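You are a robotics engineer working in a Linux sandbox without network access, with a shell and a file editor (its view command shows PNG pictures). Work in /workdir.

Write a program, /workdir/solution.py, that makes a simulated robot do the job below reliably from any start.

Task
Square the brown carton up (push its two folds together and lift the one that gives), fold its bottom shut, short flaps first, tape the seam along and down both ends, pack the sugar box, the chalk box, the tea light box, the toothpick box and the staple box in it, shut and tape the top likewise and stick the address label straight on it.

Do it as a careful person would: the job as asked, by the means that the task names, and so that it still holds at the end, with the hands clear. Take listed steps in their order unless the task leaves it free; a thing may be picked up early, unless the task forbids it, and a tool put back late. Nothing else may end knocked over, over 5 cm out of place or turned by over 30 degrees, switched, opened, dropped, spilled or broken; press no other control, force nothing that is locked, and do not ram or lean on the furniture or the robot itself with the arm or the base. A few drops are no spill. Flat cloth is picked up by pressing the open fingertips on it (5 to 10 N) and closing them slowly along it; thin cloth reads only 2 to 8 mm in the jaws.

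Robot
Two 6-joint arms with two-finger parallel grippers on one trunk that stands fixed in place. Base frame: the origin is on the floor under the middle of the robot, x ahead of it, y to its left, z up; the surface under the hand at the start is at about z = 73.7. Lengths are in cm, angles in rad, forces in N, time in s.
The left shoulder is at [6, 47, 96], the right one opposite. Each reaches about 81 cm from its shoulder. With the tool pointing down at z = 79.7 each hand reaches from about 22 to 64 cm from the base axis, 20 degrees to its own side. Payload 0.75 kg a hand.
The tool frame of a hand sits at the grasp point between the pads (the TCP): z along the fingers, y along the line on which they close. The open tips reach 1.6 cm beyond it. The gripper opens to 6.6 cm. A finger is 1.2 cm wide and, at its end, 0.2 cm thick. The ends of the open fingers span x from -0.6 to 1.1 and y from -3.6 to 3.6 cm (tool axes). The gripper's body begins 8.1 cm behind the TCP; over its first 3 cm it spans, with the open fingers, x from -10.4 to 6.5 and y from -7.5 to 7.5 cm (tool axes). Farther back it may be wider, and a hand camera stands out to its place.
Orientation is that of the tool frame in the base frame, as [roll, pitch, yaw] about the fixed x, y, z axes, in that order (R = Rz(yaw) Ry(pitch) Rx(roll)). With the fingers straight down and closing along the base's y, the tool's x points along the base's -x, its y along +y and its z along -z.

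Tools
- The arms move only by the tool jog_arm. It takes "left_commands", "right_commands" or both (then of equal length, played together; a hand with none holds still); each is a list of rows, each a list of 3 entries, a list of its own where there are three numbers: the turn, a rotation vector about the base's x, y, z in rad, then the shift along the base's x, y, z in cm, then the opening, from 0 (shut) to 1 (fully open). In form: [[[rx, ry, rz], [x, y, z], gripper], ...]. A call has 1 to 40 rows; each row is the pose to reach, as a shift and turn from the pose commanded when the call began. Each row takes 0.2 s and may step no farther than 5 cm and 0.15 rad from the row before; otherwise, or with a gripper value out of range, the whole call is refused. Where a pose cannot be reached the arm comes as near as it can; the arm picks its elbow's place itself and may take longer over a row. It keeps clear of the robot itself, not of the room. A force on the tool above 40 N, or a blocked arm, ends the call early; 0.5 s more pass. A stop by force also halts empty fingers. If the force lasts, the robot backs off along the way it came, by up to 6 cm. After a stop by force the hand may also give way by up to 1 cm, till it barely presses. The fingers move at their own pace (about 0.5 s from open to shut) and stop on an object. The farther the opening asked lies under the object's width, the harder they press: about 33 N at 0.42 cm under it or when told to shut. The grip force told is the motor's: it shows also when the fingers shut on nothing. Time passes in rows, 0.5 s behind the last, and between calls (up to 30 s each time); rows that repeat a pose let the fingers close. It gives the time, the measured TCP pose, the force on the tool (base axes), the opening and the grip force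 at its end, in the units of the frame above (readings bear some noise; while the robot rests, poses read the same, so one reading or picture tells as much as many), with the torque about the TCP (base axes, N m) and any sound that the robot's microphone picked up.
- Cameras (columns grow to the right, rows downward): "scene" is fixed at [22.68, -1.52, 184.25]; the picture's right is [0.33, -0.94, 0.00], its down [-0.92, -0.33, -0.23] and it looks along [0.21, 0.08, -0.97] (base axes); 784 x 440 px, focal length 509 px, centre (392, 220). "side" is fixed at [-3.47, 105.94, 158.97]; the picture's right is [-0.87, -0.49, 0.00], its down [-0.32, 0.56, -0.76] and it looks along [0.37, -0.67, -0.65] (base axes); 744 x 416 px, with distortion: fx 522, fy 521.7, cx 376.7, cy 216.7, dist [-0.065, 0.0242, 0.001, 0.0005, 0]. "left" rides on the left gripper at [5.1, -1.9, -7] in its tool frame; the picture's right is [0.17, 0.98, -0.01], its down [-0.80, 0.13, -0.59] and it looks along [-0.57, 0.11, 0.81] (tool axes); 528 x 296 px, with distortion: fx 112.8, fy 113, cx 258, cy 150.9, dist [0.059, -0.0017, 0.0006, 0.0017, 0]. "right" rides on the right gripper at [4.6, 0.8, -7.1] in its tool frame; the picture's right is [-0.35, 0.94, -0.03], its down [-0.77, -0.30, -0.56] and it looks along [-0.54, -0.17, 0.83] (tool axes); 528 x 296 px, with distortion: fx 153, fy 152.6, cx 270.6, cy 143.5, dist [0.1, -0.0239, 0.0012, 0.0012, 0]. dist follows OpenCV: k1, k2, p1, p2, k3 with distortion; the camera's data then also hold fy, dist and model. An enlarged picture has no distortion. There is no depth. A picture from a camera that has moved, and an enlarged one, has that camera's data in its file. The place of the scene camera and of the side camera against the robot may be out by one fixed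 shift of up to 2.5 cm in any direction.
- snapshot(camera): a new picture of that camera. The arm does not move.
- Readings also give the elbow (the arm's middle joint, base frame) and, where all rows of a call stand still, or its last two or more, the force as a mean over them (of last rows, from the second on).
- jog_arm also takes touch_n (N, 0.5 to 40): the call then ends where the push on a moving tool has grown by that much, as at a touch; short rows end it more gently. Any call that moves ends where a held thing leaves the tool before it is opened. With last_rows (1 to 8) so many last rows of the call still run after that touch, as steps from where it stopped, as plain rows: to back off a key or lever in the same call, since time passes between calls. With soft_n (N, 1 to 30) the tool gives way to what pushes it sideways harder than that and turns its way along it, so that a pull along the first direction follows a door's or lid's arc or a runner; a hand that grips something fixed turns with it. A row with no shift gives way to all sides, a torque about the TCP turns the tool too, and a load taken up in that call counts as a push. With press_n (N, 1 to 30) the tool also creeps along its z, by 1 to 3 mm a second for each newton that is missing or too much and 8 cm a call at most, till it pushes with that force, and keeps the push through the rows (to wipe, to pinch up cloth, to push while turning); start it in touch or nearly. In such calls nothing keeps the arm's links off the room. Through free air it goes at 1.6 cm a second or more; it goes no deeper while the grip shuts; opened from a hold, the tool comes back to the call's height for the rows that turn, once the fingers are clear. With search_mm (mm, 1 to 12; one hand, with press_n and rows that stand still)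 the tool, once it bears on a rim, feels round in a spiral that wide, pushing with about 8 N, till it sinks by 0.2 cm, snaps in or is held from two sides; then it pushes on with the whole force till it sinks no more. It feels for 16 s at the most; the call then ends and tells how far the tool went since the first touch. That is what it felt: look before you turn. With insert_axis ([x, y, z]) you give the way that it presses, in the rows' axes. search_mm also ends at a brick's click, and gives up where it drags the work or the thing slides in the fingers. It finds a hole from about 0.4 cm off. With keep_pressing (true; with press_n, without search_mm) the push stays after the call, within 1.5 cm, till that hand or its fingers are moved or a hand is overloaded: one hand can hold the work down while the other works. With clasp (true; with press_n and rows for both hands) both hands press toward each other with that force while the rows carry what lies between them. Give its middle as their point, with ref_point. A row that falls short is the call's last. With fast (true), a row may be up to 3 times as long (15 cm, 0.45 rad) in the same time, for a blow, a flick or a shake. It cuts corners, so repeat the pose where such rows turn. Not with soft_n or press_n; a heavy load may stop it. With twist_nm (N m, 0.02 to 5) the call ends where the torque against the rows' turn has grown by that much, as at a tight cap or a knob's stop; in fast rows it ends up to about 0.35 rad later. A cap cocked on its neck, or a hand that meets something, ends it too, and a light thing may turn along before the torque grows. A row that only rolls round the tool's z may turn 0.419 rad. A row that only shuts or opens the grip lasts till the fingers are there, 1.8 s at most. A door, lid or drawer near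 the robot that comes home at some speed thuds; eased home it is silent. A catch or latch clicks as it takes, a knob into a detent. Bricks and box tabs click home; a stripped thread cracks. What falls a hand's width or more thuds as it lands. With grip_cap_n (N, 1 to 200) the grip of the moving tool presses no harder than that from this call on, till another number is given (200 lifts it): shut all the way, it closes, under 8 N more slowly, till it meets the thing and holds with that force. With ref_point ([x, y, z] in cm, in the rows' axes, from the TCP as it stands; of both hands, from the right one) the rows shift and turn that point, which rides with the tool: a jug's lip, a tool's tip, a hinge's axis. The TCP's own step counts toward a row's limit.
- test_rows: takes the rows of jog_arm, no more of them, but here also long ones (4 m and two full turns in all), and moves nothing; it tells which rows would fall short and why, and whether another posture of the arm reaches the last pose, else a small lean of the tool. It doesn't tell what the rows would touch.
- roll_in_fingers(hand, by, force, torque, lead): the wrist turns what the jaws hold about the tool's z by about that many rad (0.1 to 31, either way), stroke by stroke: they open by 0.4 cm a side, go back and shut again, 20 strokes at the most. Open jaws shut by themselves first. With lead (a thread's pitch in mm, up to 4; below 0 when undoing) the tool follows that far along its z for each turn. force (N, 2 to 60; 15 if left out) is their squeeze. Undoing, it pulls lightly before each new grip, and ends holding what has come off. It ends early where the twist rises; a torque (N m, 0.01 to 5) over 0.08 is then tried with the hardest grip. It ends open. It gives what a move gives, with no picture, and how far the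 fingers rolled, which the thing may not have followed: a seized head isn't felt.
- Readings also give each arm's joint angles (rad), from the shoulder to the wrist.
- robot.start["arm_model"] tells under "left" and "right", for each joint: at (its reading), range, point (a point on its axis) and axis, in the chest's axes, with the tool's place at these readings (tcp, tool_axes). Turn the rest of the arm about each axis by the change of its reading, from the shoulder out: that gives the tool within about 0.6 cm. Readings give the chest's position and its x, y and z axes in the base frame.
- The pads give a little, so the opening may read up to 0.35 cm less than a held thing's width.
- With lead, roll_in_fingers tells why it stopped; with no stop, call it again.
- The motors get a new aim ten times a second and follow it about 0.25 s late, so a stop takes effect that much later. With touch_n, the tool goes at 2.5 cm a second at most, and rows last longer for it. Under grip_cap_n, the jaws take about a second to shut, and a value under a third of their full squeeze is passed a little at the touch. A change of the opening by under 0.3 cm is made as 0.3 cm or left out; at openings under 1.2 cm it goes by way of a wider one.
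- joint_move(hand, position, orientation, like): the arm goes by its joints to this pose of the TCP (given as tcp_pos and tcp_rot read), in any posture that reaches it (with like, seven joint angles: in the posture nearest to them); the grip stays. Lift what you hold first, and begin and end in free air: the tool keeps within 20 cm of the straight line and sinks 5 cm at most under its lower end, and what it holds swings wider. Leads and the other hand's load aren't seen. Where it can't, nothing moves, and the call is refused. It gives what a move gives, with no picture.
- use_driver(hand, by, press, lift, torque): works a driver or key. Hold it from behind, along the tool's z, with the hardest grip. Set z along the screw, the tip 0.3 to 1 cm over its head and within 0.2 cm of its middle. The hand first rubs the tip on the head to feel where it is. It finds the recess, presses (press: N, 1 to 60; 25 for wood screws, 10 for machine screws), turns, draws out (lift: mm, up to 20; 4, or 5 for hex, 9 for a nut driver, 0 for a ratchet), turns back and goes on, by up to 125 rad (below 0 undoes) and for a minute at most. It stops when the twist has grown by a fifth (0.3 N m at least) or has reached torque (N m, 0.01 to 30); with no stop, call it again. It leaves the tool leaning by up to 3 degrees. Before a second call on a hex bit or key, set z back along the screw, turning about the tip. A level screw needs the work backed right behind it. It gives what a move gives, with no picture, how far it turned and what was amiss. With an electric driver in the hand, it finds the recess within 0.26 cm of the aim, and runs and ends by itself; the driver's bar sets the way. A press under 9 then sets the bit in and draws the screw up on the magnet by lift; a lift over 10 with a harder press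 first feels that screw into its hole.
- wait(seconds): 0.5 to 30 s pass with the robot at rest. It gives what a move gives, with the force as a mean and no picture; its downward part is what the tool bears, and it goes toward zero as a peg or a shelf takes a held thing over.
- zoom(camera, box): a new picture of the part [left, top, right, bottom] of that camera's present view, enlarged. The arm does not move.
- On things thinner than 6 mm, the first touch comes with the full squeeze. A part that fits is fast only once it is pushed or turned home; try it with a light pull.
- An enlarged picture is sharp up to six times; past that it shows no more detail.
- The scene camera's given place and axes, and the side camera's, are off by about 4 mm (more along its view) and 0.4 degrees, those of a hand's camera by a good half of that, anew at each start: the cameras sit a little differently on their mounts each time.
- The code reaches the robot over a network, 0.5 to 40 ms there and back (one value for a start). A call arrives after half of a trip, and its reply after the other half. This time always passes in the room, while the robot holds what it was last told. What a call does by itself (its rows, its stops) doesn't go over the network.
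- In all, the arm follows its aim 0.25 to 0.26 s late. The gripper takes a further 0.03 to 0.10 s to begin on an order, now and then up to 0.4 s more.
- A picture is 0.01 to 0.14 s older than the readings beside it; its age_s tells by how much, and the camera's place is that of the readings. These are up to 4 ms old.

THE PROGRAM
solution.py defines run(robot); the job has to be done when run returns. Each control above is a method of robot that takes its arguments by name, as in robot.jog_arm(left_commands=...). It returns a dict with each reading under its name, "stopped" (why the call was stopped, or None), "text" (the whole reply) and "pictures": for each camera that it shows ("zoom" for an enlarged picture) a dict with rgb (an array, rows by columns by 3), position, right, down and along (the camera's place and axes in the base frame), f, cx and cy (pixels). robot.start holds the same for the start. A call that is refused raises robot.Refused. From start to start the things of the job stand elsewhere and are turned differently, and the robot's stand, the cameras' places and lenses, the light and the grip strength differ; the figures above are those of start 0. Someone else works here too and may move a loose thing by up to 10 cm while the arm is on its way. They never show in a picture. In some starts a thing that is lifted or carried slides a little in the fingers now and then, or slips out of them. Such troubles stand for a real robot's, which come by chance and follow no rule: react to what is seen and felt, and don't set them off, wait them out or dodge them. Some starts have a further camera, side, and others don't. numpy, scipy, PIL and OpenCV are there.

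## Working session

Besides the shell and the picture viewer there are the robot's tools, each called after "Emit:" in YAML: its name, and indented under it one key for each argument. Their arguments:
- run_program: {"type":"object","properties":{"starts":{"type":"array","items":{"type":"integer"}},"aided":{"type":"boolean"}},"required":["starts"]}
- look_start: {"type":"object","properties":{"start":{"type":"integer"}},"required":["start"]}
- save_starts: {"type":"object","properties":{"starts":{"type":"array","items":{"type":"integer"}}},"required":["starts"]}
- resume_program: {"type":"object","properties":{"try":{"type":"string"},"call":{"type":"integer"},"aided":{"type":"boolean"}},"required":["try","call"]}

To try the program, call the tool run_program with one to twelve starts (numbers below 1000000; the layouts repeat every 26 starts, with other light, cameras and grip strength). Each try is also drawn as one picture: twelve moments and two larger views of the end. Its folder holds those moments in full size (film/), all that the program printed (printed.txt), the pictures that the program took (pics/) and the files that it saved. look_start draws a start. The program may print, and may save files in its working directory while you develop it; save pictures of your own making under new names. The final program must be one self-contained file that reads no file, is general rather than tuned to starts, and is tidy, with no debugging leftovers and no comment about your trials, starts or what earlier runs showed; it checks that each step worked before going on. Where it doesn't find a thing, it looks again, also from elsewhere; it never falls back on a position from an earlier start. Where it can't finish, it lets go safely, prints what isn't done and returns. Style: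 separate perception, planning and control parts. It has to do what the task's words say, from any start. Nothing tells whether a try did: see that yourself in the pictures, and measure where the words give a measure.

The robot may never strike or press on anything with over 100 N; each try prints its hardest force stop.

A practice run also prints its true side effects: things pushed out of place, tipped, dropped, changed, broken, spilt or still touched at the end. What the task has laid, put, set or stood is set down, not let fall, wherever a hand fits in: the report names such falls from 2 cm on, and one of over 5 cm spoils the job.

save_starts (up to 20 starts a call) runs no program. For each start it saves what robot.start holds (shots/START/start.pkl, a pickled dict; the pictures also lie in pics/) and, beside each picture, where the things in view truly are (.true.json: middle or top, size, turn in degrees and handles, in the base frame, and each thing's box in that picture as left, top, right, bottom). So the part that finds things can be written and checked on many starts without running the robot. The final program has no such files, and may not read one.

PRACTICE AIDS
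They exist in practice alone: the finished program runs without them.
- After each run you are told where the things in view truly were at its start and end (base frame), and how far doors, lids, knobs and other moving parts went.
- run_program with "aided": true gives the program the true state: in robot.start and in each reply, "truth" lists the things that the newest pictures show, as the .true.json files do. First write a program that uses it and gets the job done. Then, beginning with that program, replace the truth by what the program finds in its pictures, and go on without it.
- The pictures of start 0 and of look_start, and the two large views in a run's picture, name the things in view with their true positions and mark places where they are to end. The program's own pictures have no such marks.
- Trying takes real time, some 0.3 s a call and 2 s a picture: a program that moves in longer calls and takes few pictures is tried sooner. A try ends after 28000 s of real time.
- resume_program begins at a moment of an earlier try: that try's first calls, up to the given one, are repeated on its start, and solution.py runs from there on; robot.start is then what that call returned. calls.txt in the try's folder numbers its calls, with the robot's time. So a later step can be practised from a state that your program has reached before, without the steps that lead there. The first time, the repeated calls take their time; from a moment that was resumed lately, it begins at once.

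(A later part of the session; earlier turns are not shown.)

```bash
cd /workdir && cat src/00_head.py src/05_arm.py src/15_things.py src/40_arms.py
```

```text
from functools import lru_cache
from itertools import product

import cv2
import numpy as np
from scipy import ndimage, optimize
from scipy.spatial.transform import Rotation

X, Y, Z = np.eye(3)
HANDS = ("left", "right")
SIDE = {"left": 1, "right": -1}


class Halt(Exception):
    """A step has failed."""


def both(each):
    return {hand: each(hand) for hand in HANDS}


def unit(v):
    v = np.asarray(v, float)
    return v / np.linalg.norm(v, axis=-1, keepdims=True)


def rot(axis, degrees):
    return Rotation.from_rotvec(unit(axis) * np.radians(degrees)).as_matrix()


def rotvec(R):
    return Rotation.from_matrix(R[:3, :3]).as_rotvec()


def pose(p=(0, 0, 0), R=np.eye(3)):
    T = np.eye(4)
    T[:3, :3], T[:3, 3] = R, p
    return T


def nudged(x, y, z, *degrees):
    return pose([x, y, z], Rotation.from_rotvec(np.radians(degrees)).as_matrix())


def inv(T):
    return pose(-T[:3, :3].T @ T[:3, 3], T[:3, :3].T)


def apply(T, points):
    return np.asarray(points, float) @ T[:3, :3].T + T[:3, 3]


def blend(A, B, s):
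    turn = Rotation.from_rotvec(s * rotvec(B[:3, :3] @ A[:3, :3].T)).as_matrix()
    return pose(A[:3, 3] + s * (B[:3, 3] - A[:3, 3]), turn @ A[:3, :3])


def travel_time(A, B, speed, turn):
    return max(np.linalg.norm(B[:3, 3] - A[:3, 3]) / speed, np.degrees(np.linalg.norm(rotvec(B[:3, :3] @ A[:3, :3].T))) / turn)


def apart(A, B):
    return np.linalg.norm(A[:3, 3] - B[:3, 3])


def tool_axes(fingers, bracket):
    """Tool orientation from the way the fingers point and the side on which the camera bracket stands out."""
    z = unit(fingers)
    x = -unit(np.asarray(bracket, float) - z * np.dot(z, bracket))
    return np.column_stack([x, np.cross(z, x), z])


SHOULDER = {"left": np.array([6.0, 47.0, 96.0]), "right": np.array([6.0, -47.0, 96.0])}
MIRROR = {"left": np.array([-1, 1, 1, -1, 1, -1]), "right": np.ones(6)}
UPPER_ARM, FOREARM, HAND_LENGTH = np.array([5.955, 0.0, 30.0]), 30.0, 19.97
JOINT_LOW = np.array([-3.054, -1.815, 0.035, -3.054, -1.832, -3.054])
JOINT_HIGH = np.array([3.054, 1.221, 3.106, 3.054, 2.199, 3.054])
FLANGE = np.array([[0.0, 0, 1], [0, 1, 0], [-1, 0, 0]])


def rx(a):
    return np.array([[1, 0, 0], [0, np.cos(a), -np.sin(a)], [0, np.sin(a), np.cos(a)]])


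def ry(a):
    return np.array([[np.cos(a), 0, np.sin(a)], [0, 1, 0], [-np.sin(a), 0, np.cos(a)]])


def rz(a):
    return np.array([[np.cos(a), -np.sin(a), 0], [np.sin(a), np.cos(a), 0], [0, 0, 1]])


def forward(hand, q):
    """Tool pose, elbow and wrist for six joint angles (signs as on the right arm)."""
    elbow = SHOULDER[hand] + rz(q[0]) @ ry(q[1]) @ UPPER_ARM
    R = rz(q[0]) @ ry(q[1] + q[2] - np.pi / 2)
    wrist = elbow + R[:, 0] * FOREARM
    R = R @ rx(q[3]) @ ry(q[4]) @ rx(q[5])
    return pose(wrist + R[:, 0] * HAND_LENGTH, R @ FLANGE), elbow, wrist


def inverse(hand, T, near=None):
    """Elbow-up joint angles for a tool pose, nearest to a posture; None where it is too far."""
    d = T[:3, 3] - T[:3, 2] * HAND_LENGTH - SHOULDER[hand]
    span, upper = np.linalg.norm(d), np.linalg.norm(UPPER_ARM)
    if not 5 < span < upper + FOREARM:
        return None
    rise = np.arctan2(d[2], np.hypot(d[0], d[1]))
    at_shoulder = np.arccos((upper ** 2 + span ** 2 - FOREARM ** 2) / (2 * upper * span))
    at_wrist = np.arccos((FOREARM ** 2 + span ** 2 - upper ** 2) / (2 * FOREARM * span))
    q0, q1 = np.arctan2(d[1], d[0]), np.arctan2(UPPER_ARM[2], UPPER_ARM[0]) - rise - at_shoulder
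    pitch = at_wrist - rise
    W = (rz(q0) @ ry(pitch)).T @ T[:3, :3] @ FLANGE.T
    q3, q4, q5 = np.arctan2(W[1, 0], -W[2, 0]), np.arccos(np.clip(W[0, 0], -1, 1)), np.arctan2(W[0, 1], W[0, 2])
    q = np.array([q0, q1, pitch - q1 + np.pi / 2, q3, q4, q5])
    if near is None:
        return q
    both = np.array([q, q * [1, 1, 1, 1, -1, 1] + [0, 0, 0, np.pi, 0, np.pi]])
    both = near + (both - near + np.pi) % (2 * np.pi) - np.pi
    return both[np.argmin(np.abs(both - near).sum(axis=1))]


def posture_margin(hand, poses, q):
    """The least room, in rad, that the joints keep from their limits and from a straight wrist along a path."""
    least = np.inf
    for T in poses:
        q = inverse(hand, T, q)
        if q is None:
            return -1.0
        least = min(least, np.min(q - JOINT_LOW), np.min(JOINT_HIGH - q), abs(q[4]) - 0.1, q[2] - 0.35)
    return least


def postures(hand, T):
    """The joint angles that give a tool pose, with the wrist bent either way."""
    q = inverse(hand, T)
    return [] if q is None else [q, (q * [1, 1, 1, 1, -1, 1] + [0, 0, 0, np.pi, 0, np.pi] + np.pi) % (2 * np.pi) - np.pi]


def best_margin(hand, poses):
    return max((posture_margin(hand, poses, q) for q in postures(hand, poses[0])), default=-1.0)


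TIP = np.array([0.25, 0.0, 1.6])
FULL_OPENING = 6.6
JOINT_STIFFNESS = np.array([72.0, 360.0, 400.0, 100.0, 150.0, 60.0])  # N m / rad
JOINT_SAG = np.array([0.0, 2.75, 1.9, 10.0, 2.5, 15.0]) * 1e-3  # rad / N m of the arm's own weight
JOINT_DRAG = np.array([2.5, 1.5, 2.0, 2.5, 3.0, 2.0]) * 1e-3  # rad
JOINT_DRAG_UNDER_LOAD = np.array([0.0, 1.6, 1.6, 0.0, 0.0, 0.0]) * 1e-3  # rad / N m


def at(point, R, held=TIP):
    """Tool pose that puts a point of the tool, by default the fingertips, at a place."""
    return pose(np.asarray(point, float) - R @ held, R)


def joint_torques(hand, q, push=0 * Z, contact=TIP, burden=(0.0, TIP)):
    """The torques with which the joints bear the arm itself, and a burden and a push."""
    T, elbow, wrist = forward(hand, q)
    shoulder, forearm = SHOULDER[hand], rz(q[0]) @ ry(q[1] + q[2] - np.pi / 2)
    axes = np.array([Z, forearm[:, 1], forearm[:, 1], forearm[:, 0], (forearm @ rx(q[3]))[:, 1], T[:3, 2]])
    pivots = np.array([shoulder, shoulder, elbow, wrist, wrist, wrist])

    def torques(point, force, last=5):
        return np.sum(np.cross(point - pivots, force) * axes, axis=1) / 100 * (np.arange(6) <= last)

    own = (torques((shoulder + elbow) / 2, 7.8 * Z, 1) + torques((elbow + wrist) / 2, 6.9 * Z, 2)
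           + torques(apply(T, [-1, 0, -12]), 9.8 * Z))
    return own, torques(apply(T, contact), push) + torques(apply(T, burden[1]), burden[0] * Z)


def cos(degrees):
    return np.cos(np.radians(degrees))


def sin(degrees):
    return np.sin(np.radians(degrees))


def place(x, y, z, yaw):
    return pose([x, y, z], rz(np.radians(yaw)))


def heading(direction):
    return np.degrees(np.arctan2(direction[1], direction[0]))


def wrap(degrees, period=360):
    return (degrees + period / 2) % period - period / 2


def block(x, y, z):
    """Corners of a block; a single number stands for a span from minus to plus that number."""
    x, y, z = (span if np.ndim(span) else (-span, span) for span in (x, y, z))
    return np.array([[a, b, c] for a in x for b in y for c in z], float)


def moved(T, solids):
    return [apply(T, solid) for solid in solids]


def drum(centre, radius, z):
    return np.array([[centre[0] + radius * cos(a), centre[1] + radius * sin(a), c] for a in range(0, 360, 15) for c in z])


# Boxes have their frame in their middle, x along their length.
BOXES = {"sugar box": ((10.5, 5.0, 3.6), "orange"), "tea light box": ((8.2, 4.2, 3.4), "red"),
         "toothpick box": ((7.0, 4.8, 3.4), "yellow"), "chalk box": ((8.8, 5.2, 2.2), "green"),
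         "staple box": ((6.6, 4.0, 2.6), "blue")}

# The tape gun has its frame in the handle's middle, x toward the roller and z away from the side plate.
GUN_HEIGHT, ROLLER, ROLLER_RADIUS = 2.9, np.array([23.55, -3.35, 0.0]), 1.15
GUN_HANDLE, GUN_ROLL = block((-6, 6.9), 1.05, 1.6), drum((13.0, 2.5), 5.5, (-2.4, 2.4))
GUN_HUB, GUN_ROLLER = drum((13.0, 2.5), 3.75, (2.4,)), drum(ROLLER, ROLLER_RADIUS, (-2.6, 2.6))
GUN_BLOCKS = [block((-6, 8), 1.3, 2.9), block((18, 24.7), (-4.5, 1), 2.9),
              *(apply(place(13.0, 2.5, 0, yaw), block(5.4, 2.2, 2.9)) for yaw in range(0, 180, 45))]

# The label's frame is in its middle, x from its free end into the feeder.
LABEL, LABEL_HEIGHT, FEEDER = block(5.7, 3.8, 0.0), 7.55, block((-2.6, 7.7), 6.3, (-7.5, -0.1))

# The carton's frame is in its middle, y along the seam and z toward the flaps that are being worked on.
HALF_WIDTH, HALF_LENGTH, LONG_HINGE, SHORT_HINGE, FLAP, BOARD = 7.5, 10.5, 5.05, 4.65, 7.6, 0.4
LID = LONG_HINGE + BOARD / 2
FLAT_CARTON = block(12.7, 17.8, (0.0, 1.3))
FLAT_LAYERS = [block(12.7, (-3, 17.8), (0, 0.4)), block(12.3, (-17.8, -3), (0.25, 0.65)),
               block(12.3, (3, 17.8), (0.6, 1.0)), block(12.7, (-17.8, 3), (0.9, 1.3))]

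# The gripper's rail, body, bracket, camera and wrist in the tool frame, and the platform that the arms stand on.
HAND_BODY = [block(1.8, 7.5, (-10, -7.6)), block(3.2, 4, (-10, -7.6)), block((-10.6, 1.5), 2.5, (-14, -10)),
             block((3.9, 6.8), 2.7, (-9, -6.7)), block(3, 3, (-23, -14))]
PLATFORM = block((-20, 17.5), 62, (60, 83.6))


def hand_solids(gap):
    finger = block(1, (0, 1), (-7.6, 1.6)) * np.tile([[3.3, 3.0, 1], [0.85, 0.25, 1]], (4, 1)) + [0.25, gap / 2, 0]
    return [finger, finger * [1, -1, 1], *HAND_BODY]


def arm_solids(hand, q, gap):
    T, elbow, wrist = forward(hand, q)
    links = [apply(pose(elbow, tool_axes(end - elbow, rz(q[0]) @ Y)), block(3.5, 3, (-3, 32))) for end in (SHOULDER[hand], wrist)]
    return moved(T, hand_solids(gap)) + links


def box_corners(name):
    return block(*np.array(BOXES[name][0]) / 2)


def carton_panels(upper=(0, 0, 0, 0), lower=True, shear=0.0):
    """Walls and flaps of the opened carton. upper: how far the flaps at +x, +y, -x and -y are folded in, in degrees."""
    panels = []
    for side, angle in enumerate(upper):
        out, half, hinge = (HALF_LENGTH, HALF_WIDTH, SHORT_HINGE) if side % 2 else (HALF_WIDTH, HALF_LENGTH, LONG_HINGE)
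        wall = block((out, out + BOARD), half + BOARD / 2, (-hinge - FLAP * lower, hinge))
        flap = apply(pose([out, 0, hinge], ry(-np.radians(angle))), block((0, BOARD), half - 0.3, (0, FLAP)))
        panels += [panel @ rz(side * np.pi / 2).T @ [[cos(shear), sin(shear), 0], [0, 1, 0], [0, 0, 1]] for panel in (wall, flap)]
    return panels


class FellShort(Halt):
    """An arm could not take a commanded pose."""


class Arms:
    """Moves the hands to absolute poses, allowing for the errors, sag, friction and softness of the joints."""

    def __init__(self, robot):
        self.robot, self.reading = robot, robot.start
        self.aim, self.sent, self.drag, self.push = {}, {}, {}, {}
        self.base, self.zero, self.mount = both(lambda _: pose()), both(lambda _: np.zeros(6)), both(lambda _: pose())
        self.trim, self.gap = both(lambda _: np.zeros(6)), both(lambda _: FULL_OPENING)
        self.burden, self.contact = both(lambda _: (0.0, TIP)), both(lambda _: TIP)
        for hand in HANDS:
            self.restart(hand)

    def restart(self, hand):
        """Commands the pose that the hand has, so that rows count from a known pose again."""
        self.sent[hand] = T = raised(self.as_read(hand), 0.5)
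        try:
            self.call("joint_move", hand=hand, position=T[:3, 3].tolist(), like=list(self.reading[hand + "_joint angles"]),
                      orientation=Rotation.from_matrix(T[:3, :3]).as_euler("xyz").tolist())
        except self.robot.Refused:
            self.sent[hand] = self.as_read(hand)
        self.aim[hand] = self.pose(hand)
        self.drag[hand], self.trim[hand], self.push[hand] = np.zeros(6), np.zeros(6), np.zeros(3)

    def call(self, control, **arguments):
        self.reading = getattr(self.robot, control)(**arguments)

    def as_read(self, hand):
        return pose(self.reading[hand + "_tcp_pos"], Rotation.from_euler("xyz", self.reading[hand + "_tcp_rot"]).as_matrix())

    def joints(self, hand):
        return np.delete(self.reading[hand + "_joint angles"], 2) * MIRROR[hand] + self.zero[hand]

    def pose(self, hand):
        return self.base[hand] @ forward(hand, self.joints(hand))[0]

    def solve(self, hand, T, near):
        q = inverse(hand, inv(self.base[hand]) @ T, near)
        if q is None:
            raise Halt(f"the {hand} hand cannot reach {T[:3, 3].round()}")
        return q

    def tip(self, hand):
        return apply(self.pose(hand), TIP)

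    def opening(self, hand):
        return self.reading[hand + "_opening"]

    def upward_force(self, hand):
        return self.reading[hand + "_force"][2]

    def camera_correction(self, hand):
        return self.pose(hand) @ self.mount[hand] @ inv(self.as_read(hand))

    def solids(self):
        return [apply(self.base[hand], solid) for hand in HANDS for solid in arm_solids(hand, self.joints(hand), self.opening(hand))]

    def commands(self, hand, path, pushes):
        """The poses to command so that the hand follows a path and pushes with the given forces."""
        poses, before = [], self.solve(hand, self.aim[hand], self.joints(hand))
        for T, push in zip(path, pushes):
            q = self.solve(hand, T, before)
            own, extra = joint_torques(hand, q, push, self.contact[hand], self.burden[hand])
            band = JOINT_DRAG + JOINT_DRAG_UNDER_LOAD * np.abs(own + extra)
            self.drag[hand] = np.clip(self.drag[hand] + 2 * (q - before), -band, band)
            sent = q - self.zero[hand] + JOINT_SAG * own + extra / JOINT_STIFFNESS + self.drag[hand] + self.trim[hand]
            sent[4] = np.copysign(max(abs(sent[4]), 0.025), sent[4])  # a wrist that is quite straight has no definite roll
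            poses.append(forward(hand, sent)[0])
            before = q
        return poses

    def follow(self, **routes):
        """Moves each of the arms through a list of postures."""
        rows = max(map(len, routes.values()))
        for hand in routes:
            self.trim[hand] = np.zeros(6)
        if self.play({hand: ([self.base[hand] @ forward(hand, route[min(row, len(route) - 1)])[0] for row in range(rows)],
                             [0 * Z] * rows) for hand, route in routes.items()}, {}):
            raise Halt("an arm was stopped on its way")

    def move(self, left=None, right=None, gap=None, push=None, speed=15.0, turn=32.0, hold=0, **options):
        """Moves the hands together through a pose or a list of poses each. True if the robot stopped the call.

        gap gives new finger openings in cm, push the forces that the fingertips build up on the way, both by hand.
        """
        gap, push = gap or {}, push or {}
        goals = {hand: [T] if isinstance(T, np.ndarray) else list(T) for hand, T in zip(HANDS, (left, right)) if T is not None}
        legs = max(map(len, goals.values()), default=1)
        for hand in (*gap, *push):
            goals.setdefault(hand, [self.aim[hand]] * legs)
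        self.gap.update(gap)
        ramp = max([np.linalg.norm(push[hand] - self.push[hand]) / 3 for hand in push], default=0) / legs
        paths = {hand: [self.aim[hand]] for hand in goals}
        for leg in range(legs):
            ends = {hand: (paths[hand][-1], goals[hand][leg]) for hand in goals}
            rows = int(np.ceil(max(1, ramp, *(travel_time(A, B, speed, turn) / 0.2 - 1e-6 for A, B in ends.values()))))
            for hand, (A, B) in ends.items():
                paths[hand] += [blend(A, B, (row + 1) / rows) for row in range(rows)]
        plans = {}
        for hand, path in paths.items():
            pushes = list(np.linspace(self.push[hand], push.get(hand, self.push[hand]), len(path)))
            plans[hand] = (path[1:] + path[-1:] * hold, pushes[1:] + pushes[-1:] * hold)
        return self.play(plans, options)

    def play(self, plans, options):
        """Sends each hand's path and pushes in as few calls as may be."""
        rows = [{hand: self.sent[hand] for hand in plans}]
        for poses in zip(*(self.commands(hand, *plan) for hand, plan in plans.items())):
            ends = {hand: (rows[-1][hand], T) for hand, T in zip(plans, poses)}
            parts = int(max(travel_time(A, B, 4.8, 8.3) for A, B in ends.values())) + 1
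            rows += [{hand: blend(A, B, (part + 1) / parts) for hand, (A, B) in ends.items()} for part in range(parts)]
        for hand, (path, pushes) in plans.items():
            self.aim[hand], self.sent[hand], self.push[hand] = path[-1], rows[-1][hand], pushes[-1]
        for done in range(0, len(rows) - 1, 40):
            origin, *batch = rows[done:done + 41]
            self.call("jog_arm", **options, **{
                hand + "_commands": [[rotvec(row[hand] @ inv(origin[hand])).tolist(), (row[hand] - origin[hand])[:3, 3].tolist(),
                                      float(np.clip(self.gap[hand] / FULL_OPENING, 0, 1))] for row in batch] for hand in plans})
            short = "out of reach" in self.reading["text"]
            if self.reading["stopped"] or short:
                for hand in plans:
                    self.restart(hand)
                if short:
                    raise FellShort("an arm fell short of its pose")
                return True
        return False

    def go(self, hand, goal=None, gap=None, push=None, **options):
        """move for one hand."""
        return self.move(**{hand: self.aim[hand] if goal is None else goal}, gap=None if gap is None else {hand: gap},
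                         push=None if push is None else {hand: np.asarray(push, float)}, **options)

    def shift(self, hand, by, **options):
        return self.go(hand, pose(by) @ self.aim[hand], **options)

    def settle(self, *hands, within=0.2, tries=3):
        """Corrects the commands of hands in free air till they read what is aimed at."""
        for _ in range(tries):
            off = [hand for hand in hands if np.linalg.norm(self.tip(hand) - apply(self.aim[hand], TIP)) > within]
            if not off:
                return
            for hand in off:
                q = self.joints(hand)
                self.trim[hand] = self.trim[hand] + 0.8 * (self.solve(hand, self.aim[hand], q) - q)
            self.move(**{hand: self.aim[hand] for hand in off})
```

```bash
cd /workdir && cat exp/spy.py exp/m2.py dev/b.sh dev/g.sh dev/v.py; ls runs/078_start18 | head -50 | tr '\n' ' '; ls runs/078_start18/film runs/078_start18/pics | tr '\n' ' '
```

```text
import pickle, os, glob, traceback, sys, time
from PIL import Image
np.set_printoptions(precision=1, suppress=True, linewidth=160)
LOG=open('log.txt','a'); FAKE=os.getcwd()=='/tmp/dry'
def log(*a): print(*(('%.1f'%x if isinstance(x,float) else x) for x in a),file=LOG,flush=True)
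class Spy:
    def __init__(s,robot):
        s.r,s.start,s.Refused,s.n,s.truth,s.k=robot,robot.start,robot.Refused,0,{},0; s.note(robot.start); s.job=None
    def note(s,r): s.fresh={t['name']:t for t in r.get('truth',[])}; s.truth.update(s.fresh)
    def __getattr__(s,name):
        def call(**k):
            r=getattr(s.r,name)(**k); s.n+=1; s.note(r)
            if name in('jog_arm','joint_move','wait') and s.job:
                A=s.job.arms; A.reading=r; o=['#%d'%s.n]
                for h in HANDS:
                    if h+'_commands' in k: o+=[h[0],A.tip(h),'e',A.tip(h)-apply(A.aim[h],TIP),'F',np.round(r[h+'_force']).astype(int),'o',r[h+'_opening']]
                log(*o,s.state())
                ex=[l for l in r['text'].split('\n') if not l.startswith(('clock','left_','right_','chest','left joints','right joints','stops so far','stopped in'))]
                if ex or r['stopped']: log('  !%d'%s.n,(r['stopped'] or '')[:90],*ex,*([np.round(A.joints(h)-A.zero[h],2).tolist() for h in HANDS] if 'out of' in r['text'] else []))
            return r
        return call
    def state(s):
        c=s.fresh.get('brown carton')
        a={''.join(w[0] for w in n.split()[2:4]):t['now'] for n,t in s.fresh.items() if 'now' in t}
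        return '| '+' '.join('%s%.0f'%kv for kv in sorted(a.items()) if abs(kv[1])>1.5 and kv[0] not in('bw','rw'))+(' C%s %d %d'%(np.array(c['centre']),c['yaw'],c['tilt']) if c else '')
def keep(v,name,solids=()):
    SPY.k+=1; im=np.ascontiguousarray((255*(v.rgb/255)**.75).astype('u1'))
    for s in solids: cv2.polylines(im,[cv2.convexHull(np.round(v.project(s)*16).astype(np.int32))],True,(0,255,0),1,cv2.LINE_AA,4)
    Image.fromarray(im).save('v%04d_%s.png'%(SPY.n,name))
_View=View.__init__
def _v(s,picture,correction=pose(),grey=None):
    _View(s,picture,correction,grey)
    if SPY.job is not None:
        SPY.view=s; pickle.dump((picture,correction.copy(),grey,dict(SPY.truth),dict(SPY.fresh),{k:v for k,v in SPY.job.arms.reading.items() if k!='pictures'},SPY.job.arms.solids(),both(SPY.job.arms.pose)),open('p%04d.pkl'%SPY.n,'wb'))
View.__init__=_v
_fc=fit_carton
def fit_carton(view,guess,shape,spread=()):
    r=_fc(view,guess,shape,spread); keep(view,'carton',moved(r[0],shape(*r[1])) if r else moved(guess,shape(*[0]*len(spread))))
    if r:
        c=SPY.fresh.get('brown carton'); D=inv(guess)@r[0]; e=''
        if c and abs(wrap(c['tilt'],180))<20: E=inv(r[0])@place(*c['centre'],c['yaw']+90); e='err %.1f %.1f %.0f'%(E[0,3]-7.7*np.sign(E[0,3]),E[1,3],wrap(heading(E[:3,0]),180))
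        log('  fit#%d'%SPY.n,D[:2,3],'%.0f'%heading(D[:3,0]),np.round(r[1]).astype(int),e,SPY.state().split(' C')[0])
    else: log('  fit#%d None'%SPY.n,SPY.state())
    return r
def side(name,p,size=45):
    if 'side' not in SPY.cams: return
    C=SPY.cams['side']; d=np.asarray(p)-C['position']; z=d@C['along']; u,v=C['cx']+C['f']*d@C['right']/z,C['cy']+C['f']*d@C['down']/z; h=C['f']*size/z/2
    im=SPY.zoom(camera='side',box=[int(max(0,u-h)),int(max(0,v-h)),int(min(744,u+h)),int(min(416,v+h))])['pictures']['zoom']['rgb']; m=(im.shape[1]-520)//2
    Image.fromarray((255*(im[:,m:m+520]/255)**.7).astype('u1')).save('v%04d_%s.png'%(SPY.n,name))
def ck(name):
    j=SPY.job; strip=lambda o:{k:v for k,v in o.__dict__.items() if k not in('robot','arms','sight','r','job','start','Refused','view','overview','work')}
    a=strip(j.arms); a['reading']={k:v for k,v in a['reading'].items() if k!='pictures'}
    pickle.dump((strip(j),a,strip(j.sight),strip(SPY),j.work.__dict__),open('ck_%d.pkl'%SPY.n,'wb')); log('CK',name,SPY.n,'t=%d'%j.arms.reading['clock'])
def begin(robot,at=None):
    global SPY
    SPY=Spy(robot)
    if at is None:
        SPY.cams={k:{a:b for a,b in v.items() if a!='rgb'} for k,v in robot.start['pictures'].items()}; SPY.t0=dict(SPY.truth); SPY.job=Job(SPY); return SPY.job
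    j,a,s=Job.__new__(Job),Arms.__new__(Arms),Sight.__new__(Sight)
    j.work=Workplace()
    for o,d in zip((j,a,s,SPY,j.work),pickle.load(open(glob.glob('/workdir/runs/%s*/ck_%d.pkl'%at)[0],'rb'))): o.__dict__.update(d)
    j.robot=a.robot=s.robot=SPY; s.arms=a; j.overview=None; j.arms,j.sight,SPY.job=a,s,j; return j
def run(robot):
    try: main(robot)
    except Exception: log('FAIL',[(f.name,f.lineno) for f in traceback.extract_tb(sys.exc_info()[2])][2:9],traceback.format_exc().strip().split("\n")[-1])
def main(robot):
    j=begin(robot); A=j.arms
    j.calibrate(); log('cal',*[np.degrees(A.zero[h]) for h in HANDS],j.sight.correction[:3,3],'box err',np.mean([SPY.truth[n]['centre']-T[:3,3] for n,T in j.work.boxes.items() if n in SPY.truth],0)); ck('cal')
    j.make_room(); ck('room')
    j.square_up(); ck('square')
    j.stand_up(); ck('stood')
    j.fold_short_flaps(); ck('short')
    j.fold_long_flaps(); ck('long')
#!/bin/bash
# b.sh mainfile : build dev solution from src + spy
cd /workdir; cat src/*.py exp/spy.py "$@" > solution.py; python3 -m py_compile solution.py
#!/bin/bash
# g.sh [-a] [from [to]] : logs of the last run(s), -a with the calls
cd /workdir; n=${R:-$(ls runs | tail -1 | cut -c1-3)}; a=0; [ "$1" = -a ] && { a=1; shift; }
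for d in runs/$n*; do echo $d; awk -v a=$a -v f=${1:-0} -v t=${2:-99999} '/^#/{n=substr($1,2)+0; if(!a) next} n>=f&&n<=t' $d/log.txt | sed -E 's/\[ +/[/g; s/ +\]/]/g; s/\. / /g; s/\.\]/]/g; s/  +/ /g' | cut -c1-${W:-230}; done
#!/usr/bin/env python3
"""v.py [run] pat... : montage of pictures of a run -> view/a.png"""
import sys,glob,os,numpy as np,cv2
from PIL import Image
sys.path.insert(0,os.path.dirname(__file__))
from mont import mont
a=sys.argv[1:]
if os.path.exists("/workdir/view/a.png"): os.remove("/workdir/view/a.png")
cols=2;sc=1.0;gam=1.0;out='a'
run=sorted(glob.glob('/workdir/runs/*'))[-1]
pats=[]
for x in a:
    if x.startswith('c='): cols=int(x[2:])
    elif x.startswith('s='): sc=float(x[2:])
    elif x.startswith('g='): gam=float(x[2:])
    elif x.startswith('o='): out=x[2:]
    elif x.startswith('r='): run=glob.glob('/workdir/runs/%03d_*'%int(x[2:]))[0]
    else: pats.append((run,x))
ims=[]
for run,p in pats:
    fs=sorted(glob.glob(run+'/'+p+'.png'))+sorted(glob.glob(run+'/'+p+'.jpg')) or sorted(glob.glob(run+'/pics/'+p+'*.png'))
    for f in fs:
        im=np.array(Image.open(f).convert('RGB'))
        if gam!=1: im=(255*(im/255.)**gam).astype(np.uint8)
        if sc!=1: im=cv2.resize(im,None,fx=sc,fy=sc,interpolation=cv2.INTER_AREA if sc<1 else cv2.INTER_CUBIC)
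        im=np.ascontiguousarray(im)
        cv2.putText(im,os.path.basename(f)[:-4],(3,14),0,0.45,(255,255,0),1)
        ims.append(im)
if ims: mont(ims,min(cols,len(ims)),'/workdir/view/%s.png'%out)
print(run,len(ims))
calls.txt ck_121.pkl ck_69.pkl ck_99.pkl film film.png log.txt p0009.pkl p0012.pkl p0015.pkl p0018.pkl p0021.pkl p0024.pkl p0027.pkl p0030.pkl p0033.pkl p0035.pkl p0039.pkl p0042.pkl p0045.pkl p0048.pkl p0051.pkl p0055.pkl p0058.pkl p0061.pkl p0063.pkl p0069.pkl p0072.pkl p0083.pkl p0099.pkl p0101.pkl p0119.pkl p0121.pkl pics printed.txt solution.py v0119_carton.png v0121_carton.png runs/078_start18/film: 00_0s.png 01_20s.png 02_43s.png 03_60s.png 04_84s.png 05_99s.png 06_122s.png 07_138s.png 08_166s.png 09_186s.png 10_223s.png 11_246s.png  runs/078_start18/pics: 000_left.json 000_left.png 000_right.json 000_right.png 000_scene.json 000_scene.png 000_side.json 000_side.png 005_zoom.json 005_zoom.png 006_zoom.json 006_zoom.png 007_zoom.json 007_zoom.png 008_zoom.json 008_zoom.png 009_zoom.json 009_zoom.png 010_zoom.json 010_zoom.png 014_zoom.json 014_zoom.png 018_zoom.json 018_zoom.png 022_zoom.json 022_zoom.png 025_zoom.json 025_zoom.png 029_zoom.json 029_zoom.png 032_zoom.json 032_zoom.png 036_zoom.json 036_zoom.png 040_zoom.json 040_zoom.png 043_zoom.json 043_zoom.png 048_zoom.json 048_zoom.png 052_zoom.json 052_zoom.png 055_zoom.json 055_zoom.png 059_zoom.json 059_zoom.png 063_zoom.json 063_zoom.png 068_zoom.json 068_zoom.png 072_zoom.json 072_zoom.png 076_zoom.json 076_zoom.png 078_zoom.json 078_zoom.png 079_zoom.json 079_zoom.png 081_zoom.json 081_zoom.png 082_zoom.json 082_zoom.png 083_zoom.json 083_zoom.png 084_zoom.json 084_zoom.png 085_zoom.json 085_zoom.png 089_zoom.json 089_zoom.png 101_zoom.json 101_zoom.png 116_zoom.json 116_zoom.png 117_zoom.json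 117_zoom.png 118_zoom.json 118_zoom.png 119_zoom.json 119_zoom.png 120_zoom.json 120_zoom.png 121_zoom.json 121_zoom.png 124_zoom.json 124_zoom.png 144_zoom.json 144_zoom.png 145_zoom.json 145_zoom.png 146_zoom.json 146_zoom.png 
```

```bash
cd /workdir && cat src/20_sight.py
```

```text
HUES = {"red": (-14, 14), "orange": (17, 36), "yellow": (35, 60), "green": (85, 160), "blue": (200, 240)}


def ramp(values, low, high):
    return np.clip((values - low) / (high - low), 0, 1).astype(np.float32)


class Camera:
    def __init__(self, picture, correction):
        self.position = apply(correction, picture["position"])
        self.axes = np.array([picture["right"], picture["down"], picture["along"]]) @ correction[:3, :3].T
        self.focal, self.centre = picture["f"], np.array([picture["cx"], picture["cy"]]) - 0.5

    def project(self, points):
        seen = (np.asarray(points) - self.position) @ self.axes.T
        return self.centre + self.focal * seen[..., :2] / np.maximum(seen[..., 2:], 1)

    def on_level(self, pixels, z):
        """The points at a height that show at these pixels."""
        rays = (np.asarray(pixels) - self.centre) / self.focal @ self.axes[:2] + self.axes[2]
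        return self.position + rays * (z - self.position[2]) / rays[..., 2:]


class View(Camera):
    """A picture with its camera, each pixel graded by how much it looks like each colour of the workplace."""

    def __init__(self, picture, correction=pose(), grey=None):
        super().__init__(picture, correction)
        self.rgb = cv2.GaussianBlur(picture["rgb"].astype(np.float32), (0, 0), 0.7)
        self.shape = self.rgb.shape[:2]
        self.open = picture["rgb"].any(axis=2).astype(np.float32)
        self.grey = self.table_grey() if grey is None else grey
        hue, depth, light = cv2.split(cv2.cvtColor(self.rgb / self.grey, cv2.COLOR_RGB2HSV))

        def tint(low, high, least, strength=depth):
            return ramp(np.abs(wrap(hue - (low + high) / 2)), (high - low) / 2 + 3, (high - low) / 2 - 1) \
                * ramp(strength, least - 0.06, least + 0.06) * ramp(light, 0.2, 0.35)

        pale, under_glare = ramp(depth, 0.29, 0.19), depth * np.maximum(light, 1)
        self.light = light
        self.tinge = {name: tint(*span, 0.22, under_glare) for name, span in HUES.items()}
        self.colour = {"red": tint(*HUES["red"], 0.35, under_glare), "amber": tint(17, 58, 0.54), "brown": tint(19, 44, 0.25, under_glare),
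                       "white": pale * ramp(light, 1.2, 1.45), "dark": ramp(depth, 0.35, 0.25) * ramp(light, 0.75, 0.6),
                       "table": pale * ramp(light, 0.6, 0.78) * ramp(light, 1.45, 1.2)}

    def table_grey(self):
        """The colour of the table top, which fills most of the space in front of the robot."""
        points = np.array([[x, y, 74.0] for x in range(28, 70) for y in range(-55, 55)])
        points = points[(points - self.position) @ self.axes[2] > 1]
        points = points[np.linalg.norm(points - self.position, axis=1) < 15 + 2 * (self.position[2] - 74)]
        columns, rows = self.project(points).round().astype(int).T
        shown = (columns >= 0) & (columns < self.shape[1]) & (rows >= 0) & (rows < self.shape[0])
        pixels = self.rgb[rows[shown], columns[shown]] if shown.sum() > 30 else self.rgb.reshape(-1, 3)
        depth = np.ptp(pixels, axis=1) / (pixels.max(axis=1) + 1)
        pixels = pixels[depth <= max(0.25, np.percentile(depth, 10))] + 0.5
        light = pixels.mean(axis=1)
        grey = np.median(pixels[(light >= np.percentile(light, 40)) & (light <= np.percentile(light, 80))], axis=0)
        for _ in range(2):
            off = np.maximum(np.ptp(pixels / grey, axis=1) / 0.2, np.abs((pixels / grey).mean(axis=1) - 1) / 0.3)
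            grey = np.median(pixels[off <= max(1, off.min())], axis=0)
        return grey

    def paint(self, solids):
        """The pixels that convex solids cover."""
        mask = np.zeros(self.shape, np.uint8)
        for solid in solids:
            cv2.fillConvexPoly(mask, cv2.convexHull(np.round(self.project(solid) * 16).astype(np.int32)), 1, shift=4)
        return mask

    def hide(self, solids, margin=0.7):
        """Marks what lies behind these solids as unseen."""
        self.open = self.open * (1 - self.paint([(solid[:, None] + block(*[margin] * 3)).reshape(-1, 3) for solid in solids]))
        return self

    def share(self, grades, solids):
        return cv2.mean(grades, self.paint(solids))[0]

    def total(self, grades, solids):
        mask = self.paint(solids)
        return cv2.mean(grades, mask)[0] * cv2.countNonZero(mask)

    def plan(self, grades, z):
        """The grades as seen straight from above, on the cells of the table plan."""
        pixels = self.project(np.dstack([PLAN, np.full(PLAN.shape[:2], z)])).astype(np.float32)
        return cv2.remap(grades, pixels[..., 0], pixels[..., 1], cv2.INTER_LINEAR)


CELL = 0.25
PLAN = np.dstack(np.meshgrid(np.arange(10, 90, CELL), np.arange(-80, 80, CELL)))


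def outline_mask(solids, origin=PLAN[0, 0], shape=PLAN.shape[:2]):
    """The cells of a plan that convex solids cover."""
    mask = np.zeros(shape, np.uint8)
    for solid in solids:
        cv2.fillConvexPoly(mask, cv2.convexHull(np.round((solid[:, :2] - origin) / CELL * 16).astype(np.int32)), 1, shift=4)
    return mask


def stencil(solids, yaw):
    """The turned outline of solids round the middle cell of a small plan."""
    cells = int(np.linalg.norm(np.vstack(solids)[:, :2], axis=1).max() / CELL) + 2
    turned = [solid @ rz(np.radians(yaw)).T for solid in solids]
    return outline_mask(turned, -cells * CELL, (2 * cells + 1,) * 2).astype(np.float32)


def coverage(plan, solids, yaw):
    """For each cell, the mean of a plan under the solids if they stood there."""
    kernel = stencil(solids, yaw)
    return cv2.filter2D(plan, -1, kernel / kernel.sum(), borderType=cv2.BORDER_CONSTANT)


def search(parts, yaws):
    """The match, place and yaw at which all parts of a thing, each a plan of its colour and solids, match best."""
    found = []
    for yaw in yaws:
        match = np.prod([np.maximum(coverage(plan, solids, yaw), 0) for plan, solids in parts], axis=0)
        cell = np.unravel_index(match.argmax(), match.shape)
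        found.append((match[cell] ** (1 / len(parts)), *PLAN[cell], yaw))
    return max(found)


def climb(score, start, steps, rounds=2):
    """The numbers near the start that give the highest score."""
    best, steps = np.array(start, float), np.array(steps, float)
    for lap in range(rounds):
        simplex = np.vstack([np.zeros(len(best)), np.eye(len(best)) * (-0.5) ** lap])
        best = best + steps * optimize.minimize(lambda u: -score(*(best + u * steps)), simplex[0], method="Nelder-Mead",
                                                options={"initial_simplex": simplex, "xatol": 0.03, "fatol": np.inf}).x
    return best


def trace(view, own, other, solids, reach):
    """Finds the edge between two grades along the outline of solids, within so many cm.

    Returns a function that tells, for the same solids placed elsewhere, by how many cm their outline misses it.
    """
    corners, first, samples, normals = np.vstack(solids), 0, [], []
    pixels, mask, each = view.project(corners), view.paint(solids), np.eye(len(corners))
    for solid in solids:
        hull = first + cv2.convexHull(view.project(solid).astype(np.float32), returnPoints=False)[:, 0]
        for a, b in zip(hull, np.roll(hull, -1)):
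            count = int(np.linalg.norm(corners[b] - corners[a]) / 0.5 + 0.5)
            samples += [each[a] + (each[b] - each[a]) * (i + 0.5) / count for i in range(count)]
            normals += [unit((pixels[b] - pixels[a])[::-1] * [1, -1])] * count
        first += len(solid)
    samples, normals, steps = np.array(samples), np.array(normals), np.linspace(-1.3, 1.3, 53)
    points, scale = view.project(samples @ corners), view.focal / np.maximum((samples @ corners - view.position) @ view.axes[2], 1)
    span = np.maximum(reach * scale, 5)

    def read(grades, offsets):
        where = (points[:, None] + offsets[..., None] * normals[:, None]).astype(np.float32)
        return cv2.remap(grades, where[..., 0], where[..., 1], cv2.INTER_LINEAR)

    inside, outside = (read(grades, span[:, None] * steps) * read(view.open, span[:, None] * steps) for grades in (own, other))
    step = ndimage.uniform_filter1d(inside, 6)[:, 3:-9] * ndimage.uniform_filter1d(outside, 6)[:, 10:-2]
    best = (step * (1 - 0.3 * np.abs(steps[6:-6]))).argmax(axis=1)
    sure = (step.max(axis=1) > 0.3) & (read(mask, np.full((len(points), 1), 1.6))[:, 0] == 0)
    edge = points + (span * steps[6:-6][best])[:, None] * normals
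    return lambda placed: (np.sum((view.project(samples @ np.vstack(placed)) - edge) * normals, axis=1) / scale)[sure]


def align(sightings, spread, reaches=(2.0, 1.0, 0.5)):
    """The numbers, each likely within its spread, for which outlines best follow the edges in the pictures.

    Each sighting is a view, the grades of a thing and of its background, and a function from the numbers to solids.
    Also returns how many cm of outline agree.
    """
    numbers, spread = np.zeros(len(spread)), np.asarray(spread, float)
    for reach in reaches:
        traces = [(trace(view, own, other, model(*numbers), reach), model) for view, own, other, model in sightings]

        def misses(trial):
            return np.concatenate([miss(model(*trial)) for miss, model in traces])

        def costs(trial):
            miss = misses(trial) / (0.3 * reach)
            return np.concatenate([np.sign(miss) * np.sqrt(np.log1p(miss ** 2)), 2 * trial / spread])

        numbers = optimize.least_squares(costs, numbers, x_scale=spread, xtol=1e-3, ftol=1e-4).x
    return numbers, 0.5 * np.sum(np.abs(misses(numbers)) < 0.25)


def rim(x, y, width):
    """Four strips along the inside of a rectangle's edge."""
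    return [block((s * x, s * (x - width)), y, 0) for s in (1, -1)] + [block(x, (s * y, s * (y - width)), 0) for s in (1, -1)]


def find_box(view, name, table, top):
    """The pose of a box on the part of the plan marked in top: a white panel in a frame of the box's colour."""
    (length, width, height), colour = BOXES[name]
    own, white = (view.plan(grades, table + height) * top for grades in (view.tinge[colour], view.colour["white"]))
    match, x, y, yaw = search([(own, rim(length / 2, width / 2, 0.5)), (white, [block(length / 2 - 0.8, width / 2 - 0.8, 0)]),
                               (1 - np.maximum(own, white), rim(length / 2 + 2, width / 2 + 2, 1))], range(0, 180, 10))
    return fit_box(view, name, place(x, y, table + height / 2, yaw)) if match > 0.42 else None


def fit_box(view, name, guess):
    own = view.tinge[BOXES[name][1]]
    grades, corners = 2 * own + 1.5 * view.colour["white"] + view.colour["dark"] - 1, box_corners(name)

    def T(x, y, yaw):
        return pose(guess[:3, 3] + [x, y, 0], rz(np.radians(yaw)) @ guess[:3, :3])

    found = T(*climb(lambda *p: view.total(grades, [apply(T(*p), corners)]), [0, 0, 0], [0.6, 0.6, 6]))
    return found if view.share(own, [apply(found, corners)]) > 0.08 and view.share(grades, [apply(found, corners)]) > 0.2 else None


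def find_flat_carton(view, table, depth=0.001):
    plan = view.plan(view.colour["brown"] * (1 - view.colour["amber"]) * ramp(view.light, 0.6, 0.8), table + 1)
    match, x, y, yaw = search([(plan, [FLAT_CARTON]), (1 - plan, rim(15, 20.5, 2))], range(-90, 90, 5))
    return fit_flat_carton(view, place(x, y, table, yaw), depth) if match > 0.7 else None


def card_sighting(view, model):
    return view, view.colour["brown"], (1 - view.colour["brown"]) * ramp(view.light, 0.45, 0.65), model


def fit_flat_carton(view, guess, depth):
    """The flat carton's pose. Its size in the picture may tell its distance to be off by about depth."""
    ray = unit(guess[:3, 3] - view.position)

    def T(x, y, yaw, farther):
        return pose(farther * ray) @ guess @ place(x, y, 0, yaw)

    found, agreed = align([card_sighting(view, lambda *p: moved(T(*p), FLAT_LAYERS))], [3, 3, 8, depth])
    return T(*found) if agreed > 50 else None


def fit_carton(view, guess, shape, spread=()):
    """The pose of the opened carton near a guess, and the further numbers that its shape takes. None if it isn't there."""
    rest, grades = [0] * len(spread), (2 * view.colour["brown"] - view.colour["amber"] - 1) * view.open
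    solids = shape(*rest)
    x, y, yaw = climb(lambda x, y, yaw: view.total(grades, moved(guess @ place(x, y, 0, yaw), solids)), [0, 0, 0], [3, 3, 8], 1)
    guess = guess @ place(x, y, 0, yaw)
    sighting = card_sighting(view, lambda x, y, yaw, *more: moved(guess @ place(x, y, 0, yaw), shape(*more)))
    (x, y, yaw, *more), agreed = align([sighting], [2, 2, 6, *spread])
    found = guess @ place(x, y, 0, yaw)
    return (found, more) if agreed > 25 and view.total(grades - 0.6 * view.open, moved(found, shape(*more))) > 0 else None


def fit_arm(hand, looks, flat):
    """The errors of an arm's joint zeros, base and camera mount, from its postures and views of the flat carton."""
    def errors(*p):
        return np.radians(p[:6]), pose(SHOULDER[hand]) @ nudged(*p[6:12]) @ pose(-SHOULDER[hand]), nudged(*p[12:])

    def model(q):
        def solids(*p):
            zero, base, mount = errors(*p)
            return moved(forward(hand, q)[0] @ inv(base @ forward(hand, q + zero)[0] @ mount) @ flat, FLAT_LAYERS)
        return solids

    spread = [1.5, 1.5, 1.5, 4, 2, 4] + [2] * 3 + [0.5] * 3 + [0.2] * 3 + [0.3] * 3
    found, agreed = align([card_sighting(view, model(q)) for q, view in looks], spread, (5, 3, 1.5, 0.7, 0.5))
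    return errors(*found) if agreed > 45 * len(looks) else None


def find_gun(view, table):
    red, amber = (view.plan(view.colour[kind], table + 5) for kind in ("red", "amber"))
    match, x, y, yaw = search([(red, [GUN_HANDLE]), (red, [GUN_HUB]), (np.maximum(red, amber), [GUN_ROLL])], range(-180, 180, 6))
    return fit_lying_gun(view, place(x, y, table + GUN_HEIGHT, yaw)) if match > 0.6 else None


def gun_match(view):
    """A function that tells how well the picture shows the tape gun at a pose."""
    red = 2 * view.colour["red"] + view.colour["dark"] - 1
    roll = red + 2 * view.colour["amber"]
    return lambda T: 2 * view.total(red, [apply(T, GUN_HANDLE)]) + view.total(roll, [apply(T, GUN_ROLL)])


def fit_lying_gun(view, guess):
    match, middle = gun_match(view), pose([9, 0, 0])

    def T(x, y, yaw):
        return guess @ middle @ place(x, y, 0, yaw) @ inv(middle)

    found = T(*climb(lambda *p: match(T(*p)), [0, 0, 0], [0.6, 0.6, 4]))
    return found if view.share(view.colour["red"], moved(found, [GUN_HANDLE, GUN_HUB])) > 0.6 else None


def find_label(view, table):
    white, dark = (view.plan(view.colour[kind], table + LABEL_HEIGHT) for kind in ("white", "dark"))
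    beside = [block((-2, 7), (4.3 * s, 5.8 * s), 0) for s in (1, -1)] + [block((6.2, 7.3), 5, 0)]
    match, x, y, yaw = search([(white, [LABEL]), (dark, beside)], range(-84, 90, 6))
    return fit_label(view, place(x, y, table + LABEL_HEIGHT, yaw)) if match > 0.55 else None


def fit_label(view, guess):
    grades = 2 * view.colour["white"] - 0.7
    return guess @ place(*np.insert(climb(lambda x, y, yaw: view.total(grades, [apply(guess @ place(x, y, 0, yaw), LABEL)]),
                                          [0, 0, 0], [0.6, 0.6, 4]), 2, 0))


def largest_patch(mask):
    parts = ndimage.label(cv2.morphologyEx(mask.astype(np.uint8), cv2.MORPH_OPEN, np.ones((7, 7))))[0]
    return PLAN[parts == np.bincount(parts[parts > 0], minlength=2)[1:].argmax() + 1]


def find_table(view, table):
    """The cells of the plan that lie on the table top."""
    return outline_mask([largest_patch((view.plan(view.colour["table"] * (view.light > 0.75), table) > 0.5) & (PLAN[..., 0] > 18))])


def find_sign(view, table, top):
    """A block over the instruction sign, if one stands at the back of the table."""
    white = ndimage.binary_fill_holes(view.plan(view.colour["white"], table) * top * (PLAN[..., 0] > 55) > 0.3)
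    cells = largest_patch(white).astype(np.float32)
    if len(cells) * CELL ** 2 < 80:
        return []
    yaw = wrap(cv2.minAreaRect(cells)[2], 90)
    back, along = (cells @ rz(np.radians(yaw))[:2, :2]).T
    foot = along[back < back.min() + 3]
    return [apply(place(0, 0, table, yaw) @ pose(back.min() * X, rot(Y, 22)), block((0, 8), (foot.min(), foot.max()), (0, 26)))]


class Sight:
    """Takes the pictures."""

    def __init__(self, robot, arms):
        self.robot, self.arms, self.picture, self.correction = robot, arms, robot.start["pictures"]["scene"], pose()
        self.grey = View(self.picture).grey
        self.frames = both(lambda hand: [0, 0, *robot.start["pictures"][hand]["rgb"].shape[1::-1]])

    def from_hand(self, hand):
        return View(self.robot.zoom(camera=hand, box=self.frames[hand])["pictures"]["zoom"], self.arms.camera_correction(hand))

    def look(self, points, margin=5.0, detail=0.12):
        """A scene view of the points and a margin, with so many cm to a pixel at most, pieced together if need be."""
        camera, size = Camera(self.picture, self.correction), np.array(self.picture["rgb"].shape[1::-1])
        points = np.vstack(points)
        per_cm, pixels = camera.focal / np.linalg.norm(points.mean(axis=0) - camera.position), camera.project(points)
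        low = np.clip(pixels.min(axis=0) - margin * per_cm, 0, size - 20)
        high = np.clip(pixels.max(axis=0) + margin * per_cm, low + 20, size)
        scale = np.clip(max(1 / (per_cm * detail), np.min(size / (high - low + 5))), 1, 6)
        tile, extent = np.round(size / scale), tuple(np.ceil((high - low) * scale).astype(int).tolist())
        centre = (camera.centre + 0.5 - low) * scale
        whole = dict(self.picture, rgb=np.zeros((*extent[::-1], 3), np.uint8), f=camera.focal * scale, cx=centre[0], cy=centre[1])
        counts = np.ceil((high - low) / (tile - 3)).astype(int)
        for index in np.ndindex(*counts):
            corner = np.clip(np.round(low + (high - low) * (np.array(index) + 0.5) / counts - tile / 2), 0, size - tile)
            part = self.robot.zoom(camera="scene", box=[int(edge) for edge in (*corner, *(corner + tile))])["pictures"]["zoom"]
            k = whole["f"] / part["f"]
            onto = [[k, 0, whole["cx"] - 0.5 - k * (part["cx"] - 0.5)], [0, k, whole["cy"] - 0.5 - k * (part["cy"] - 0.5)]]
            cv2.warpAffine(np.ascontiguousarray(part["rgb"]), np.array(onto), extent, whole["rgb"], borderMode=cv2.BORDER_TRANSPARENT)
        return View(whole, self.correction, self.grey).hide(self.arms.solids())
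```

```bash
cd /workdir && dev/g.sh -a 102 122
```

```text
runs/078_start18
#102 l [48.4 26 74.5] e [-0.3 0 -0] F [-2 1 2] o 0.0 r [36.6 -6.4 75.4] e [-0.2 0.1 0] F [1 1 3] o 6.6 | lw2 C[46.1 15.1 74.1] -104 0
#103 l [48.4 26.1 74.2] e [-0.3 0 0] F [-4 0 3] o 0.0 r [36.6 -6.4 75.1] e [-0.2 0.1 0.1] F [0 1 2] o 6.6 | lw2 C[46.1 15.1 74.1] -104 0
#104 l [48.4 26.1 73.9] e [-0.3 0 0.1] F [-3 0 2] o 0.0 r [36.5 -6.5 74.9] e [-0.3 0 0.3] F [-1 -2 6] o 6.6 | lw2 C[46.1 15.1 74.1] -104 0
#105 l [48.5 26 73.8] e [-0.2 -0 0.3] F [-8 4 10] o 0.0 r [36.6 -6.5 74.8] e [-0.2 -0 0.5] F [-5 -4 16] o 6.6 | lw2 C[46.1 15.1 74.1] -104 0
#106 l [48.5 26 73.9] e [-0.2 -0 0.3] F [-5 2 4] o 0.0 r [36.4 -6.6 75.2] e [-0.4 -0.1 -0.1] F [2 2 -4] o 6.6 | lw2 C[46.1 15.1 74.1] -104 0
#107 r [36.5 -6.6 75.5] e [-0.3 -0.1 -0.1] F [3 5 -4] o 6.6 | lw2 C[46.1 15.1 74.1] -104 0
#108 r [36.5 -6.7 75.6] e [-0.3 -0.2 -0.1] F [1 2 -4] o 6.6 | lw2 C[46.1 15.1 74.1] -104 0
#109 r [33.1 -4.3 75.6] e [-0 -0.3 -0.2] F [0 -1 -1] o 6.6 | lw2 C[46.2 15.1 74.1] -104 0
#110 l [48.2 25.2 73.8] e [-0.4 -0.8 0.1] F [8 3 0] o 0.0 r [33.2 -4.3 75.7] e [-0.1 -0 0] F [3 3 -3] o 6.6 | lw2 C[46 14.9 74.1] -106 0
#111 l [48 24.9 73.9] e [-0.5 -1.1 0.2] F [8 12 1] o 0.0 r [33.1 -4.5 76.4] e [-0.2 -0.3 -0.3] F [-5 -10 -5] o 6.6 | lw4 C[45.8 14.6 74.1] -106 0
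#112 l [48 25.1 73.8] e [-0.6 -0.9 0.1] F [10 14 -2] o 0.0 r [33.8 -3.3 81.2] e [0.2 -0 0.4] F [-7 -14 1] o 6.6 | lw24 C[45.9 14.8 74.1] -105 0
#113 l [48.2 25.6 74.7] e [-0.3 -0.4 -0.1] F [5 2 -6] o 0.0 r [33.6 -3 82] e [-0.1 -0.2 -0.2] F [2 4 -2] o 6.6 | lw20 C[45.9 15.3 74.9] -106 3
#114 l [48.5 25 81.4] e [0.3 0.3 0.2] F [2 3 -3] o 0.0 r [33.9 -1.9 85.5] e [-0 -0.2 -0.3] F [3 2 -3] o 6.6 | lw48 C[46.2 15.2 78.1] -109 18
#115 l [45.5 11.6 94.4] e [0.7 0.7 0.4] F [3 2 -2] o 0.0 r [35.1 3 91.7] e [-0.1 -0.2 -0.4] F [-5 -6 2] o 6.6 | bb-4 lw135 C[45.6 7.7 84.2] -127 73
#116 l [48.7 25.4 79.5] e [0.3 0.1 0.4] F [6 0 -4] o 0.0 r [36.6 8.5 91.3] e [0.1 0 0.2] F [-4 -6 0] o 6.6 | bb-4 lw87 C[46.5 11.8 74.9] -114 3
#117 l [49.9 31.2 79.1] e [0.1 0.1 -0] F [-6 0 2] o 0.0 r [35.2 2.5 90.9] e [0.1 -0.2 -0.2] F [5 6 -2] o 6.6 | bb-4 lw84 C[45.1 6.8 74.6] -113 2
#118 l [49.7 31.2 88.9] e [-0.1 0.1 -0.3] F [-1 0 -2] o 0.0 r [35.4 2.4 100.9] e [0.3 -0.3 -0.2] F [1 1 -4] o 6.6 | bb-5 lw80 C[45.4 6 83.5] -114 8
 fit#119 [2.3 -10.7] -9 [0] err 6.9 0.7 -1 | bb-5 lw80 rb-5
 fit#121 [2.3 -10.8] -9 [1] err 6.8 0.6 -1 | bb-5 lw80 rb-5
CK square 121 t=233
#122 l [36.8 20.2 91.5] e [-0.2 -0.2 0] F [0 0 2] o 6.0 r [28.6 1.1 92.6] e [-0 0.4 1.1] F [-1 -4 5] o 6.0 | fb6 lw92 rb-4 C[41.8 -1.1 81.4] -119 31
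```

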